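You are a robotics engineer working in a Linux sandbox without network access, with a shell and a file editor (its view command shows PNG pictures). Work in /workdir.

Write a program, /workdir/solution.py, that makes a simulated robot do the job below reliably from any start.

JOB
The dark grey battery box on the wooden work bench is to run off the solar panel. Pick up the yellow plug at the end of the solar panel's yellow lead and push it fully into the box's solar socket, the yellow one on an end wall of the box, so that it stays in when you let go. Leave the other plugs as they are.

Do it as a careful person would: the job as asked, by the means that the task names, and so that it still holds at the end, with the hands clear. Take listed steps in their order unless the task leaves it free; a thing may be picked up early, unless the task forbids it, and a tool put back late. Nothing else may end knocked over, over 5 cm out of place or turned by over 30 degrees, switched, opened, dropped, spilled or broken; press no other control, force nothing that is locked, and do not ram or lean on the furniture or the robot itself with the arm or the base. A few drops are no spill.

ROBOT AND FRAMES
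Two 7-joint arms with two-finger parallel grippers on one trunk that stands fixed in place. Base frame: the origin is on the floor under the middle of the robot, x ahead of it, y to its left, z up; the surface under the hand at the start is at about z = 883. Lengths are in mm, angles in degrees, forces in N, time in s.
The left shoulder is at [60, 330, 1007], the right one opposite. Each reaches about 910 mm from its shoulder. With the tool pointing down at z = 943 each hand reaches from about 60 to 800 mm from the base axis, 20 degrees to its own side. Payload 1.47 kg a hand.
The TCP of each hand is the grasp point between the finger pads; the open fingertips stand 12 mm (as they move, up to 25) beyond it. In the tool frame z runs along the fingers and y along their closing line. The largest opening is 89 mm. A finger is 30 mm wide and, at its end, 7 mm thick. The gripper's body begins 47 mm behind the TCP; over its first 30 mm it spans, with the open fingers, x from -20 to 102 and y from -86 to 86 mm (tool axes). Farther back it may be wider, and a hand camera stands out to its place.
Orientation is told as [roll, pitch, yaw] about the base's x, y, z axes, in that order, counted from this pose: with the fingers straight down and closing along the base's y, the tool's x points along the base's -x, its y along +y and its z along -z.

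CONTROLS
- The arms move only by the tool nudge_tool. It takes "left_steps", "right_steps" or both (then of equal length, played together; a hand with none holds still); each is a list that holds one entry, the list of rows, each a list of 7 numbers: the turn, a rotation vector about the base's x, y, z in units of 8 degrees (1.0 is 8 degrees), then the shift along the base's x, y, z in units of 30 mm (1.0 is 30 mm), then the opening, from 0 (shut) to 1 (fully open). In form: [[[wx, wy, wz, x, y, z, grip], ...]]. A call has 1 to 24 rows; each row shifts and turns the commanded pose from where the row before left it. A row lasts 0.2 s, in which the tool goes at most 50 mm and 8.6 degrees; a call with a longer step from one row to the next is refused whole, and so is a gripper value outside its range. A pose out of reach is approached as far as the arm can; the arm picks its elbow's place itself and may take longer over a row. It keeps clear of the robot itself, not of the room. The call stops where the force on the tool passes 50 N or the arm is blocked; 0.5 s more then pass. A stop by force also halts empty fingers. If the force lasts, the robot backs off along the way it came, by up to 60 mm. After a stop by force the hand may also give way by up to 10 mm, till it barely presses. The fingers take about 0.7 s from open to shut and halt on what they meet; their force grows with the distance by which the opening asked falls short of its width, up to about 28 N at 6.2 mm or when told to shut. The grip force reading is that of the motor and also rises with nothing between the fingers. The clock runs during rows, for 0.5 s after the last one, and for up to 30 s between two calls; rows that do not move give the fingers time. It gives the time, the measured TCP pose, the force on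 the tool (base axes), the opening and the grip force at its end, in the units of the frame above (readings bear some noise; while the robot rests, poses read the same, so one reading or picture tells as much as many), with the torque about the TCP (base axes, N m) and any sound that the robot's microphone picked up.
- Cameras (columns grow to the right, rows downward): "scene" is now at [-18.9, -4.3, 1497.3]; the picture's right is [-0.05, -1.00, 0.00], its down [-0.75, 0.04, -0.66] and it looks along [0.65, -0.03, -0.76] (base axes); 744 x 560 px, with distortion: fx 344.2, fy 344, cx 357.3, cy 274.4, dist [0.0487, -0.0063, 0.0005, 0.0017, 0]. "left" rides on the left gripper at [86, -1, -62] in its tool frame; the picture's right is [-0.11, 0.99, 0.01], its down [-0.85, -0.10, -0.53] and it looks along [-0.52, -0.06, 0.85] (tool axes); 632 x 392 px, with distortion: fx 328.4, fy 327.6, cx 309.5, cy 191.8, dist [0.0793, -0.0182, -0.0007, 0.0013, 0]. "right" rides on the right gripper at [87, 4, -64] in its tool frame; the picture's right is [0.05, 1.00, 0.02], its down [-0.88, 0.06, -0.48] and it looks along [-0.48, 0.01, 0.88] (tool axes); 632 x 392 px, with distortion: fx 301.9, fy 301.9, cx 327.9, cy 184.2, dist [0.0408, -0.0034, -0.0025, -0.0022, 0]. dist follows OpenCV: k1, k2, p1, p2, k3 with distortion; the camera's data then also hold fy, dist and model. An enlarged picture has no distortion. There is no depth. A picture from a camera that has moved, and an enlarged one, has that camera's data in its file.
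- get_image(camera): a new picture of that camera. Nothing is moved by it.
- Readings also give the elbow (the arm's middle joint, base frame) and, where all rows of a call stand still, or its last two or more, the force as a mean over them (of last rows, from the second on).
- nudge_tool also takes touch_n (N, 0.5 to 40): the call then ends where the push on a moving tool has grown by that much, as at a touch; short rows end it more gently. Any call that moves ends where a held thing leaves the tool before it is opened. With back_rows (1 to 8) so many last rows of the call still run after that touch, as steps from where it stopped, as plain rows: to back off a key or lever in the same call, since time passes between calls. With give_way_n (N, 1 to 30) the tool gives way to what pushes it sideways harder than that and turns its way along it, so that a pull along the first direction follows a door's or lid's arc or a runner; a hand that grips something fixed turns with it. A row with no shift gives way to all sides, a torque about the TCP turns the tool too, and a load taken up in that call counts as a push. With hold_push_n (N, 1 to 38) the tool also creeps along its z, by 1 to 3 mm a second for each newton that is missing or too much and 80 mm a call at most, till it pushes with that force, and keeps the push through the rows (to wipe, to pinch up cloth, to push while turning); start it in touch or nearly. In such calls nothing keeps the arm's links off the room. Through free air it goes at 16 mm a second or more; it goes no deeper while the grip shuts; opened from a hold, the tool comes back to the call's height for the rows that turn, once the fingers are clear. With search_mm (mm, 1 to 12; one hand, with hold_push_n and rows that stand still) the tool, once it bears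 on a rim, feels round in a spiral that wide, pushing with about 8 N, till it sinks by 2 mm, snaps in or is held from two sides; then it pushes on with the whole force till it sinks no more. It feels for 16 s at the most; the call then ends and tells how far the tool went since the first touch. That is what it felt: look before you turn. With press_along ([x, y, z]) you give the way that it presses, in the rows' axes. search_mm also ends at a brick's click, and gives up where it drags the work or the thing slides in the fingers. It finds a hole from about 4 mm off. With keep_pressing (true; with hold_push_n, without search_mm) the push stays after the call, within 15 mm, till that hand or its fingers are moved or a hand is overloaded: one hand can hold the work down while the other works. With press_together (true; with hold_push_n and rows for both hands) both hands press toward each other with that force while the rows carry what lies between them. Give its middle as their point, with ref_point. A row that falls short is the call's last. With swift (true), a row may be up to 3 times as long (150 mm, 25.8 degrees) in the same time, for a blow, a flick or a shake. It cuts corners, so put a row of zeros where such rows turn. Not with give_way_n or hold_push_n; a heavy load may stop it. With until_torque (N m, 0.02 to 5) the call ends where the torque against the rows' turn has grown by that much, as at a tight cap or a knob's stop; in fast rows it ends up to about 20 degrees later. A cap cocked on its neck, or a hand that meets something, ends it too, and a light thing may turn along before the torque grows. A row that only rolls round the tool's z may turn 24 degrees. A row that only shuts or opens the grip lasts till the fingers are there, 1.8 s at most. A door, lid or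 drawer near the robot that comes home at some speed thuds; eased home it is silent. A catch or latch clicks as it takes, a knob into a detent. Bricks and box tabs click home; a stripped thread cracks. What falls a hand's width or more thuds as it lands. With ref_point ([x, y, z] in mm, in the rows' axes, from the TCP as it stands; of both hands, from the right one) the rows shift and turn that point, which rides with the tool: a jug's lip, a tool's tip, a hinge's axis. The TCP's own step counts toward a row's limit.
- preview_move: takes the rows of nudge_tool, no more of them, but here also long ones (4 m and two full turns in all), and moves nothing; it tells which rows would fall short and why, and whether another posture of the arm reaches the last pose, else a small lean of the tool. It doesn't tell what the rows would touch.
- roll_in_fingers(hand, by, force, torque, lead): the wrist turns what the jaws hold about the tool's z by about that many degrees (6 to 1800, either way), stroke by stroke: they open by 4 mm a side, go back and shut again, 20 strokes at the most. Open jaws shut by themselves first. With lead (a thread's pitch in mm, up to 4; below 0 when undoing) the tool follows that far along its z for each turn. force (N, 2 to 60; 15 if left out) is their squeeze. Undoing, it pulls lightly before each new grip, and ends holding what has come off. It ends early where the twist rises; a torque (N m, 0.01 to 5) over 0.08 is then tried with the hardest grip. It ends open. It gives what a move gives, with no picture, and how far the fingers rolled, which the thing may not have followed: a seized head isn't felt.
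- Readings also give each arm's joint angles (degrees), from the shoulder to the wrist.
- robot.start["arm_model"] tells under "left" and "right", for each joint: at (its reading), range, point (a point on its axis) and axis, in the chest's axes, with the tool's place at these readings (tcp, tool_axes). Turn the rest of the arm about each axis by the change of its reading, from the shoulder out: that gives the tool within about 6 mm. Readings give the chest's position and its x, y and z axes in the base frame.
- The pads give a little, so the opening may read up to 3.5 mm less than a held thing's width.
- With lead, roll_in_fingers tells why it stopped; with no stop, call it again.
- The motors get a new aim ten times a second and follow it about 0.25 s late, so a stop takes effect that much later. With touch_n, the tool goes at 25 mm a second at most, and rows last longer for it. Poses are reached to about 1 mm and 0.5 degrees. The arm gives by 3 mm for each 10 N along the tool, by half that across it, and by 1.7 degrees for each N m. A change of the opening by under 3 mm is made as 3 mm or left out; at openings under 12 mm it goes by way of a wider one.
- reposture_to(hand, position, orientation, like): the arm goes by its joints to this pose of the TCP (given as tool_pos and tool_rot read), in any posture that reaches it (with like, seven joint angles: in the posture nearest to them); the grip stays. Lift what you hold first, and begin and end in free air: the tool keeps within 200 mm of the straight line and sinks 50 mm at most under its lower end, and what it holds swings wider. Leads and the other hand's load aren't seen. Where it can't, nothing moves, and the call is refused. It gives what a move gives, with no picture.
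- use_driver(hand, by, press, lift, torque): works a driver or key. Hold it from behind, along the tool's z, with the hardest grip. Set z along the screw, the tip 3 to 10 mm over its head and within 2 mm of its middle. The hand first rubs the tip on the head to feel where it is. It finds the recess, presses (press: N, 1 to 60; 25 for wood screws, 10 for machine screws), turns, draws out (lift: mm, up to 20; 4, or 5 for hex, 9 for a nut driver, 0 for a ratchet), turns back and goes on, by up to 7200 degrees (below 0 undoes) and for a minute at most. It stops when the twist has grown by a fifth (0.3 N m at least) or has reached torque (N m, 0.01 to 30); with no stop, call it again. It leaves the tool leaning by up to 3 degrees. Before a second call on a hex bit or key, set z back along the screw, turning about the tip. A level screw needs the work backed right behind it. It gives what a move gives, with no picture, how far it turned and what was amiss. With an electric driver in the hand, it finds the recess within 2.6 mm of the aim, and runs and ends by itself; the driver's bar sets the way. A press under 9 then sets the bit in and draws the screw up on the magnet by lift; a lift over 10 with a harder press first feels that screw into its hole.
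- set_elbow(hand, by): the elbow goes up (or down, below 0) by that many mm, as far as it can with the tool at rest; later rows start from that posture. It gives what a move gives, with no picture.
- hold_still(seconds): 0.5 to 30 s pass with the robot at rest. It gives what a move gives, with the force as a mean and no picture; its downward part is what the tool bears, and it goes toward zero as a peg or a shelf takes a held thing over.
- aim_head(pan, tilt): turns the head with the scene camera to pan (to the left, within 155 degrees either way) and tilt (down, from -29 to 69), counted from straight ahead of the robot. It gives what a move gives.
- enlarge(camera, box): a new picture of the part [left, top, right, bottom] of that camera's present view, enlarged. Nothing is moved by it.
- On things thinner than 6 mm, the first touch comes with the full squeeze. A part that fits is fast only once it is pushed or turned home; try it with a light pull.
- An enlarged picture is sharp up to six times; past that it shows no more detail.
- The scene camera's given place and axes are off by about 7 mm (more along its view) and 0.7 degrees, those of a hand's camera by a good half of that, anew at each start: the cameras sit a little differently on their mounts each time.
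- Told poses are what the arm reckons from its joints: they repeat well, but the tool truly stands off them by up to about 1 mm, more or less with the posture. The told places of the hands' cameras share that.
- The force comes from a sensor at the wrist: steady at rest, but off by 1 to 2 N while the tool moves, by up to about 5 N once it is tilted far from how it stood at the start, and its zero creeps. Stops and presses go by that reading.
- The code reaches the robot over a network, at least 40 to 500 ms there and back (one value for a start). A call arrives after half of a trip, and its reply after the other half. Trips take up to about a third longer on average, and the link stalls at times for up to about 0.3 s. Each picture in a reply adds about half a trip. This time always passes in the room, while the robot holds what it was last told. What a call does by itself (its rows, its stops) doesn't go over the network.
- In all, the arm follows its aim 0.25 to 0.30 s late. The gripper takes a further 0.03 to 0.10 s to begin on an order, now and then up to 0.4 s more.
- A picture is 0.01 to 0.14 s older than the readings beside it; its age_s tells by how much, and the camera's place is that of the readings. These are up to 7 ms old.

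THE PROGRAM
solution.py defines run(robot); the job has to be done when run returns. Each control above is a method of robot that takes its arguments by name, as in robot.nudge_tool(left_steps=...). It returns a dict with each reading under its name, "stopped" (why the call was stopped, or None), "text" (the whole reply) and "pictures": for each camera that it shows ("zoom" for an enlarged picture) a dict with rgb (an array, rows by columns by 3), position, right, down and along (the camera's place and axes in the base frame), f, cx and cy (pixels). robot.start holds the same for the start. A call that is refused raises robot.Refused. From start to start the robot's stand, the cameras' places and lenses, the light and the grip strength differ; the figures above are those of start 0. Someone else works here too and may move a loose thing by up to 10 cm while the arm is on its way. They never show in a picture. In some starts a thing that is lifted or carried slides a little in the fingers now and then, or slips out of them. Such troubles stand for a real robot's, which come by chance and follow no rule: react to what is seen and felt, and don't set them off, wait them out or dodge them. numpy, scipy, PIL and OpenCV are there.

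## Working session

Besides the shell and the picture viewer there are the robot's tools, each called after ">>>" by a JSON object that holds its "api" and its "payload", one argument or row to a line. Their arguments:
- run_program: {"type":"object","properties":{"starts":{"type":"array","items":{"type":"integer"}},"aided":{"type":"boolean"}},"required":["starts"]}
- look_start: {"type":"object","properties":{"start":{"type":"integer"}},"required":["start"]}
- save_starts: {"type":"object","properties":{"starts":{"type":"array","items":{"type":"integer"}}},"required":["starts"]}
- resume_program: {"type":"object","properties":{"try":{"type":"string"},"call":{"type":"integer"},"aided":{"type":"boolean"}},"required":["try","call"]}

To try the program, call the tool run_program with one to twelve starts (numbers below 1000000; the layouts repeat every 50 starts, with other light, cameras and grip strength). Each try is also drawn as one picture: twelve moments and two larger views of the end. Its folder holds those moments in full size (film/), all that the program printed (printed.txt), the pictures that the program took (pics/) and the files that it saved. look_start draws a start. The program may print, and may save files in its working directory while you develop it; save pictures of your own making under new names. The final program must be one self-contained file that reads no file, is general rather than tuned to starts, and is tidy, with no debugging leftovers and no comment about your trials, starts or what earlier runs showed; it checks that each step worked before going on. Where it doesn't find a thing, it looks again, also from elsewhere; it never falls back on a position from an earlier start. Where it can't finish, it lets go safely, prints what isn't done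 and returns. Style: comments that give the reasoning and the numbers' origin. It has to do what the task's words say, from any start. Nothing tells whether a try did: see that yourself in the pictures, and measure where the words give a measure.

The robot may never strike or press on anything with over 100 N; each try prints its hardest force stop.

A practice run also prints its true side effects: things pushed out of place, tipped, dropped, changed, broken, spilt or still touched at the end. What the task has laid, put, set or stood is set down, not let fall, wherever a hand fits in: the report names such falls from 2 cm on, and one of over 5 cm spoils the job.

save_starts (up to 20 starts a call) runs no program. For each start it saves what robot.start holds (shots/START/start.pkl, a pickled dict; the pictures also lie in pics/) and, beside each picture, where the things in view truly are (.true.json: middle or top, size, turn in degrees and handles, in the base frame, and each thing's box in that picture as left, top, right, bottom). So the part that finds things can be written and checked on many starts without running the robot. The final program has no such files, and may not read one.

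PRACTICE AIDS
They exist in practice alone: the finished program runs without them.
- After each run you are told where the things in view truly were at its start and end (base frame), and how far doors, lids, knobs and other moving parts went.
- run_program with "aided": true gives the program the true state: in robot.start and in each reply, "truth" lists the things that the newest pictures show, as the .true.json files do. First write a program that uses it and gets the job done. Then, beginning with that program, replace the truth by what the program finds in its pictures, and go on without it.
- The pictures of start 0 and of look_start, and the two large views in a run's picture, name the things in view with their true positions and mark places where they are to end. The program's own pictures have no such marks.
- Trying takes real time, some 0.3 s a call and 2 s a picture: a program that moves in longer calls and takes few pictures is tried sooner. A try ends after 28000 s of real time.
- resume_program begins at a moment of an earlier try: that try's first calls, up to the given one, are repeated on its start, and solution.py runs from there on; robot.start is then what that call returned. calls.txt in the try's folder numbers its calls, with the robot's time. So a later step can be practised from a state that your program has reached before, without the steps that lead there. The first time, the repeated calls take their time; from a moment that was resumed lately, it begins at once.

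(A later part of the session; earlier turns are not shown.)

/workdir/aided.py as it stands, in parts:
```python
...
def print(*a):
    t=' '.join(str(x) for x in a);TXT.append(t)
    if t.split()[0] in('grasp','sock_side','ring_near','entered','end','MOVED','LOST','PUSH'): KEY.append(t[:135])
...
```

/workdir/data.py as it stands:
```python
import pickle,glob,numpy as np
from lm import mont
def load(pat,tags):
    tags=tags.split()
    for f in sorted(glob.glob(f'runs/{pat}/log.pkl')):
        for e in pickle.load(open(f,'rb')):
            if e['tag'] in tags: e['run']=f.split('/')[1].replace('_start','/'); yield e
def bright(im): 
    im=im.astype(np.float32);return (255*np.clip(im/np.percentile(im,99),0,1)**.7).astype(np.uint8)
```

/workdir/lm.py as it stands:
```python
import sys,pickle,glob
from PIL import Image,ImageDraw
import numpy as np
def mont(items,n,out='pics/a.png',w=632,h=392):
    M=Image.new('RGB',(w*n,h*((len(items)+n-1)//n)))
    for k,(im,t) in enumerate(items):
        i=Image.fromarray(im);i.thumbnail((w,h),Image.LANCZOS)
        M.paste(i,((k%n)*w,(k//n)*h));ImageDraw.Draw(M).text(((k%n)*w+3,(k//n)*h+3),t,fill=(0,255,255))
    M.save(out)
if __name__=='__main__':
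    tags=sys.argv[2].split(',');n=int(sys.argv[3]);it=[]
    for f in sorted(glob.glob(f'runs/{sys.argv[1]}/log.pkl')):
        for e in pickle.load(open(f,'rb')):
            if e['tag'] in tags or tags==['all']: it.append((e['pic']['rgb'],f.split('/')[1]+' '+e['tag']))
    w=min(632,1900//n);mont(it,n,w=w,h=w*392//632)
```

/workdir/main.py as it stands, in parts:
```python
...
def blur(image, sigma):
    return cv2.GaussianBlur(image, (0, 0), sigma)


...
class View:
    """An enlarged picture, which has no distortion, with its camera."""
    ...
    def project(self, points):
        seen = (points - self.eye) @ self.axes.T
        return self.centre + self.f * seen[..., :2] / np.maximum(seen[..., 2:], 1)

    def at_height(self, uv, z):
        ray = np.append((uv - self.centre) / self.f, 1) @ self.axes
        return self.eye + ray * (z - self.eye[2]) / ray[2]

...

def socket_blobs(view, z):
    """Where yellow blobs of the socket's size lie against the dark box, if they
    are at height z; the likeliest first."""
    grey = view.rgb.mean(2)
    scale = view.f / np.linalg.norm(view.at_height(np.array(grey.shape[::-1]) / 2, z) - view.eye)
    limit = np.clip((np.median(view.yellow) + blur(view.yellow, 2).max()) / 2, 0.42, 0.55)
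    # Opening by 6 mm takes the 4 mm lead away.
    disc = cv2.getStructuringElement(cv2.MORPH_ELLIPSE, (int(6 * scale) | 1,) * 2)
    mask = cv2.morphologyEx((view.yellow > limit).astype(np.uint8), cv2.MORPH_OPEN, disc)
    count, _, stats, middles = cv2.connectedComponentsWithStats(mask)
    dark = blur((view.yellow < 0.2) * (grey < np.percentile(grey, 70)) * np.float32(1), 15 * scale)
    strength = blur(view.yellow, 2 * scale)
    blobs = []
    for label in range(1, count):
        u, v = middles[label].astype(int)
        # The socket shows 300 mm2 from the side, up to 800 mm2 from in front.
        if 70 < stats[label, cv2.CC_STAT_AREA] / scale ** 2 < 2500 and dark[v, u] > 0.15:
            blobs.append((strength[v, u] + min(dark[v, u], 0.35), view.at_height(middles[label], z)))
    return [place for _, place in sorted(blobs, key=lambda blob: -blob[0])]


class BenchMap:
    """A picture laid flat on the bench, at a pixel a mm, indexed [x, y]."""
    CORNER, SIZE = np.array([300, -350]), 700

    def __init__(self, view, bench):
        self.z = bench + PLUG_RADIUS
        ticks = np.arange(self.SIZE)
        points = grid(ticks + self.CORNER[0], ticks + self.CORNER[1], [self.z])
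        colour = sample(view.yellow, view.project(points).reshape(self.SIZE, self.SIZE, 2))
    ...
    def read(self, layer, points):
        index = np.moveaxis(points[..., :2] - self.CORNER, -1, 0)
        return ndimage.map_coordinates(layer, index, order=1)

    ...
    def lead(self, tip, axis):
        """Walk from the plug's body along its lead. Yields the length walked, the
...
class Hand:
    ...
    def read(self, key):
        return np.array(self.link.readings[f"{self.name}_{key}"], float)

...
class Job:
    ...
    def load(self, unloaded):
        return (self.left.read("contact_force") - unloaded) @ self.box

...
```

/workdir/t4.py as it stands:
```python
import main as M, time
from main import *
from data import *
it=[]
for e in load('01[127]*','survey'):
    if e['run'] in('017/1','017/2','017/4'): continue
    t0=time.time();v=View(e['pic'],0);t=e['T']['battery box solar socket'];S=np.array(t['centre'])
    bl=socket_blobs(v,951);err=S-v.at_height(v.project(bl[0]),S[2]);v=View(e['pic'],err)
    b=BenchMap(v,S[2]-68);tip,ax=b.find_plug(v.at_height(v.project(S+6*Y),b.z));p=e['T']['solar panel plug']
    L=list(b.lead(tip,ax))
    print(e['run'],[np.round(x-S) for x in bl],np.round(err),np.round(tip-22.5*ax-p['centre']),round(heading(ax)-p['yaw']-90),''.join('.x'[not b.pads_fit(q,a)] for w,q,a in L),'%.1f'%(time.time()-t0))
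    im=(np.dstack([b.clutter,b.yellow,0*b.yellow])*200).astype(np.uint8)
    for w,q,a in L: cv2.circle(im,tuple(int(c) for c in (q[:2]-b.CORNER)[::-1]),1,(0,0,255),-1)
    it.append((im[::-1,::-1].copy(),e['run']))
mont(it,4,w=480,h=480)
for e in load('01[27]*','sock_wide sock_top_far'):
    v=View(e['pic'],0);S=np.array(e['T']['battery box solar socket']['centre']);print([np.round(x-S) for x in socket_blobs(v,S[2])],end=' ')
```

```bash
cd /workdir && cat > t5.py <<'E'
from main import *
from data import *
it=[]
for e in load('01[127]*','survey'):
    if e['run'] in('017/1','017/2','017/4'): continue
    v=View(e['pic'],0);S=np.array(e['T']['battery box solar socket']['centre']);u,w=v.project(S).astype(int)
    print(e['run'],v.rgb.shape,v.f,u,w,np.median(v.yellow),blur(v.yellow,2).max(),v.yellow[w-25:w+25,u-25:u+25].max())
    c=lambda im: cv2.resize(im[w-40:w+40,u-40:u+40],None,fx=3,fy=3,interpolation=cv2.INTER_NEAREST)
    it.append((np.hstack([c(bright(e['pic']['rgb'])),c(np.dstack([(v.yellow.clip(0,1)*255).astype(np.uint8)]*3))]),e['run']))
mont(it,3,w=480,h=240)
E
python t5.py
```

```text
011/0 (564, 744, 3) 881.8 442 173 0.222247 0.63945436 0.5555323
012/1 (564, 744, 3) 879.7 459 154 0.2249445 0.5882784 0.60620433
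012/2 (564, 744, 3) 877.6 579 178 0.20212261 0.6264699 0.5867381
012/3 (564, 744, 3) 882.1 581 189 0.24892595 0.7352068 0.7323537
012/4 (564, 744, 3) 883.3 447 170 0.2773285 0.7783892 0.71562284
012/5 (564, 744, 3) 880.5 532 205 0.22529623 0.6725579 0.59210885
012/6 (564, 744, 3) 878.9 483 182 0.24533334 0.5713061 0.61669874
017/8 (564, 744, 3) 877.7 469 180 0.2799145 0.6845123 0.6352616
```

View /workdir/pics/a.png

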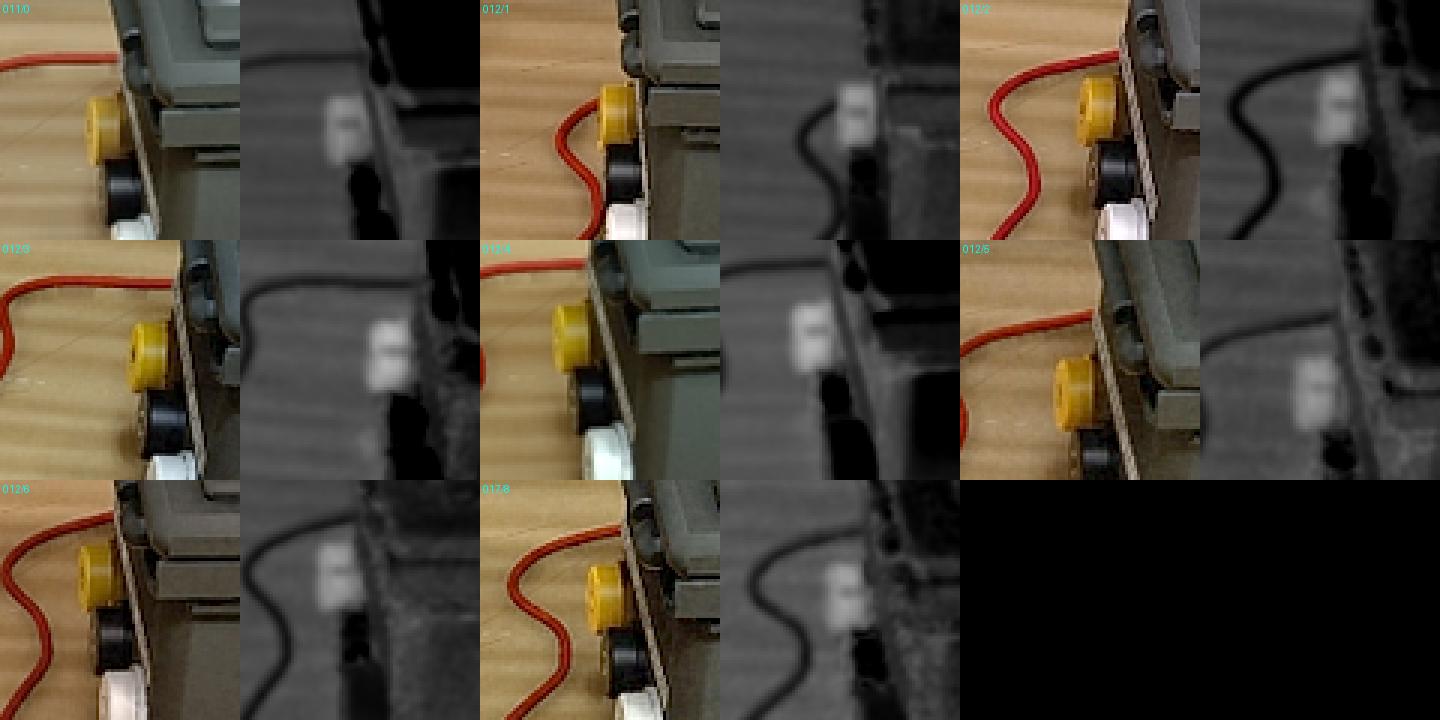

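```bash
cd /workdir && cat > t5.py <<'E'
from main import *
from data import *
it=[]
for e in load('01[127]*','survey sock_wide sock_top_far'):
    if e['run'] in('017/1','017/2','017/4'): continue
    view=View(e['pic'],0);S=np.array(e['T']['battery box solar socket']['centre']);z=S[2]
    grey = view.rgb.mean(2)
    scale = view.f / np.linalg.norm(view.at_height(np.array(grey.shape[::-1]) / 2, z) - view.eye)
    limit = np.clip((np.median(view.yellow) + blur(view.yellow, 2).max()) / 2, 0.42, 0.55)
    disc = cv2.getStructuringElement(cv2.MORPH_ELLIPSE, (int(6 * scale) | 1,) * 2)
    mask = cv2.morphologyEx((view.yellow > limit).astype(np.uint8), cv2.MORPH_OPEN, disc)
    count, _, stats, middles = cv2.connectedComponentsWithStats(mask)
    dark = blur((view.yellow < 0.2) * (grey < np.percentile(grey, 70)) * np.float32(1), 15 * scale)
    dark2 = blur((view.yellow < 0.4*limit) * np.float32(1), 15 * scale)
    print(e['run'],e['tag'],'%.2f %.2f'%(scale,limit),[(int(np.linalg.norm(view.at_height(m,z)-S)),int(s[4]/scale**2),round(float(dark[int(m[1]),int(m[0])]),2),round(float(dark2[int(m[1]),int(m[0])]),2)) for s,m in zip(stats[1:],middles[1:])])
    if e['tag']=='survey': it.append((bright(e['pic']['rgb']),e['run']))
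mont(it[:4],2,w=744,h=564)
E
python t5.py
```

```text
011/0 survey 1.08 0.43 [(10, 50, 0.26, 0.22), (13, 58, 0.23, 0.2), (340, 363, 0.0, 0.0), (464, 34, 0.0, 0.0), (469, 87, 0.0, 0.0), (391, 50, 0.0, 0.0)]
011/0 sock_wide 2.62 0.42 [(33, 277, 0.41, 0.31)]
012/1 survey 1.07 0.42 [(7, 167, 0.34, 0.25), (250, 63, 0.08, 0.09), (495, 28, 0.0, 0.0), (423, 216, 0.0, 0.0), (374, 511, 0.0, 0.0)]
012/1 sock_wide 2.35 0.43 [(4, 435, 0.21, 0.18)]
012/1 sock_top_far 2.54 0.43 [(2, 328, 0.34, 0.29)]
012/2 survey 1.07 0.42 [(11, 177, 0.37, 0.31), (325, 324, 0.01, 0.01)]
012/2 sock_wide 2.43 0.43 [(3, 424, 0.26, 0.2)]
012/2 sock_top_far 2.56 0.42 [(13, 93, 0.41, 0.4), (9, 94, 0.41, 0.4)]
012/3 survey 1.08 0.49 [(10, 202, 0.31, 0.3), (288, 313, 0.03, 0.08), (337, 28, 0.02, 0.04), (368, 28, 0.0, 0.0), (391, 67, 0.0, 0.0), (470, 65, 0.0, 0.0)]
012/3 sock_wide 2.38 0.53 [(14, 430, 0.22, 0.25)]
012/3 sock_top_far 2.49 0.51 [(8, 145, 0.3, 0.31), (5, 144, 0.32, 0.32)]
012/4 survey 1.08 0.53 [(20, 156, 0.2, 0.22), (348, 402, 0.0, 0.0)]
012/4 sock_wide 2.27 0.52 [(2, 600, 0.15, 0.17)]
012/4 sock_top_far 2.50 0.50 [(1, 342, 0.21, 0.21)]
012/5 survey 1.06 0.45 [(17, 208, 0.17, 0.13), (301, 29, 0.0, 0.0), (322, 29, 0.0, 0.0), (366, 40, 0.0, 0.0), (391, 29, 0.0, 0.0), (399, 37, 0.0, 0.0), (359, 443, 0.0, 0.0), (420, 68, 0.0, 0.0), (441, 165, 0.0, 0.0), (447, 756, 0.0, 0.01), (517, 90, 0.0, 0.0), (520, 236, 0.0, 0.0), (509, 41, 0.0, 0.0)]
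012/5 sock_wide 2.38 0.45 [(3, 433, 0.16, 0.15)]
012/5 sock_top_far 2.49 0.44 [(1, 356, 0.27, 0.25)]
012/6 survey 1.05 0.42 [(18, 215, 0.29, 0.2), (301, 319, 0.01, 0.01)]
012/6 sock_wide 2.42 0.48 [(8, 500, 0.19, 0.18)]
012/6 sock_top_far 2.49 0.43 [(1, 315, 0.32, 0.29)]
017/8 survey 1.07 0.48 [(5, 155, 0.28, 0.26), (385, 28, 0.0, 0.0), (327, 509, 0.0, 0.02), (431, 47, 0.0, 0.0), (366, 36, 0.0, 0.01), (450, 118, 0.0, 0.0), (402, 174, 0.0, 0.0), (441, 28, 0.0, 0.0), (439, 28, 0.0, 0.0), (435, 49, 0.0, 0.0)]
017/8 sock_wide 2.26 0.42 [(24, 145, 0.54, 0.49)]
017/8 sock_top_far 2.50 0.47 [(2, 292, 0.22, 0.2)]
```

View /workdir/pics/a.png

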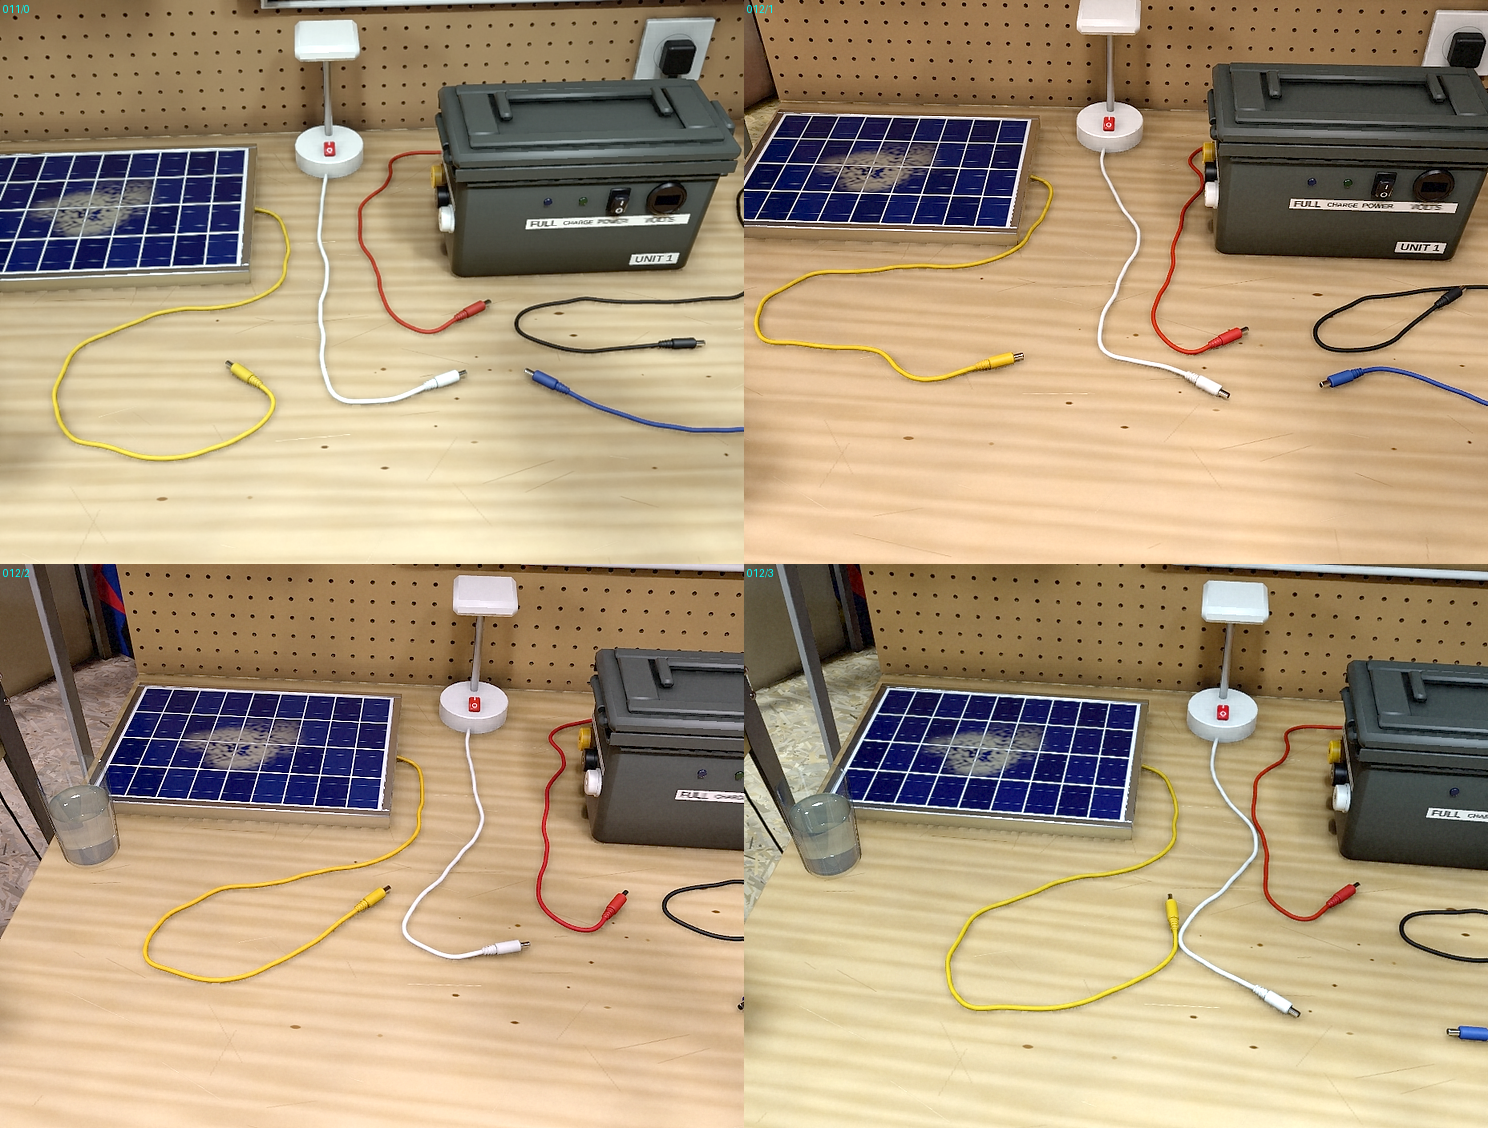

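```bash
cd /workdir && python - <<'E'
s=open('main.py').read()
a=s.index('def socket_blobs');b=s.index('class BenchMap')
s=s[:a]+'''def socket_blobs(view, z):
    """Where yellow blobs lie against the dark box, if they are at height z; the
    likeliest first."""
    grey = view.rgb.mean(2)
    scale = view.f / np.linalg.norm(view.at_height(np.array(grey.shape[::-1]) / 2, z) - view.eye)
    # A blur of 3 mm bridges the glint on the socket and fades the thin lead.
    yellow = blur(view.yellow, 3 * scale)
    peak = ndimage.maximum_filter(yellow, int(36 * scale))
    labels, _ = ndimage.label(yellow > 0.85 * peak)
    dark = blur(np.float32((view.yellow < 0.2) & (grey < np.percentile(grey, 70))), 15 * scale)
    blobs = []
    for v, u in np.argwhere((yellow == peak) & (yellow > 0.36) & (dark > 0.07)):
        middle = np.argwhere(labels == labels[v, u]).mean(0)[::-1]
        blobs.append((yellow[v, u] + min(dark[v, u], 0.15), view.at_height(middle, z)))
    return [place for _, place in sorted(blobs, key=lambda blob: -blob[0])]


'''+s[b:]
open('main.py','w').write(s)
E
python t4.py
```

```text
011/0 [array([-1.,  7.,  0.])] [ 1. -7.  0.] [ 3. -3.  0.] -5 ..................................................................................... 1.3
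012/1 [array([ 6., -5.,  0.]), array([-232.,  294.,    0.])] [-6.  5.  0.] [-6. -1. -0.] 4 .................................................xx..x............................... 1.2
012/2 [array([ 4., -5.,  4.])] [-9.  6.  0.] [-1. -2. -0.] 2 ..................................................................................... 1.3
012/3 [array([  8., -10.,  -1.]), array([217., 160.,  -1.]), array([217., 160.,  -1.]), array([217., 160.,  -1.])] [-6.  9.  0.] [ 2.  1. -0.] -3 xxxxxxxxxxxxx........................................................................ 1.2
012/4 [array([20., 11., -1.]), array([-279.,   33.,   -1.])] [-19. -11.   0.] [-6.  1. -0.] -5 ........xx........................................................................... 1.3
012/5 [array([-26.,   9.,   8.])] [15. -6.  0.] [-2. -4.  0.] 0 ..............................xxxxxxxxxxxxxxxxxxxxxxx................................ 1.2
012/6 [array([-1., 12., 13.])] [-17.  -9.   0.] [-8. -1. -0.] 2 ...xxxxxxxxxx........................................................................ 1.3
017/8 [array([ 3., -0.,  2.]), array([201., 189.,   2.]), array([201., 189.,   2.])] [-5.  1.  0.] [-2.  1. -0.] 0 ...xxxxxxxxxx........................................................................ 1.2
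[array([4., 2., 0.])] [array([-3., -1.,  0.])] [array([-3., -2.,  0.])] [array([4., 9., 0.])] [array([ 13., -11.,   0.]), array([81., 34.,  0.]), array([179., 135.,   0.])] [array([ 1., -1.,  0.]), array([-31.,  34.,   0.])] [array([-1.,  2.,  0.])] [array([-2.,  0.,  0.])] [array([0., 3., 0.])] [array([-1.,  2.,  0.])] [array([ 3., -8.,  0.])] [array([-1.,  2.,  0.])] [array([1., 4., 0.])] [array([-3., -1.,  0.])] [array([-3., -2.,  0.])] [array([4., 9., 0.])] [array([-1.,  2.,  0.])] [array([-2.,  1.,  0.])] [array([ 16., -14.,   0.]), array([-83.,  55.,   0.]), array([-6., 42.,  0.]), array([-83.,  55.,   0.]), array([23., 56.,  0.]), array([23., 56.,  0.])] [array([1., 2., 0.]), array([16., 51.,  0.]), array([70., -4.,  0.])] 
```

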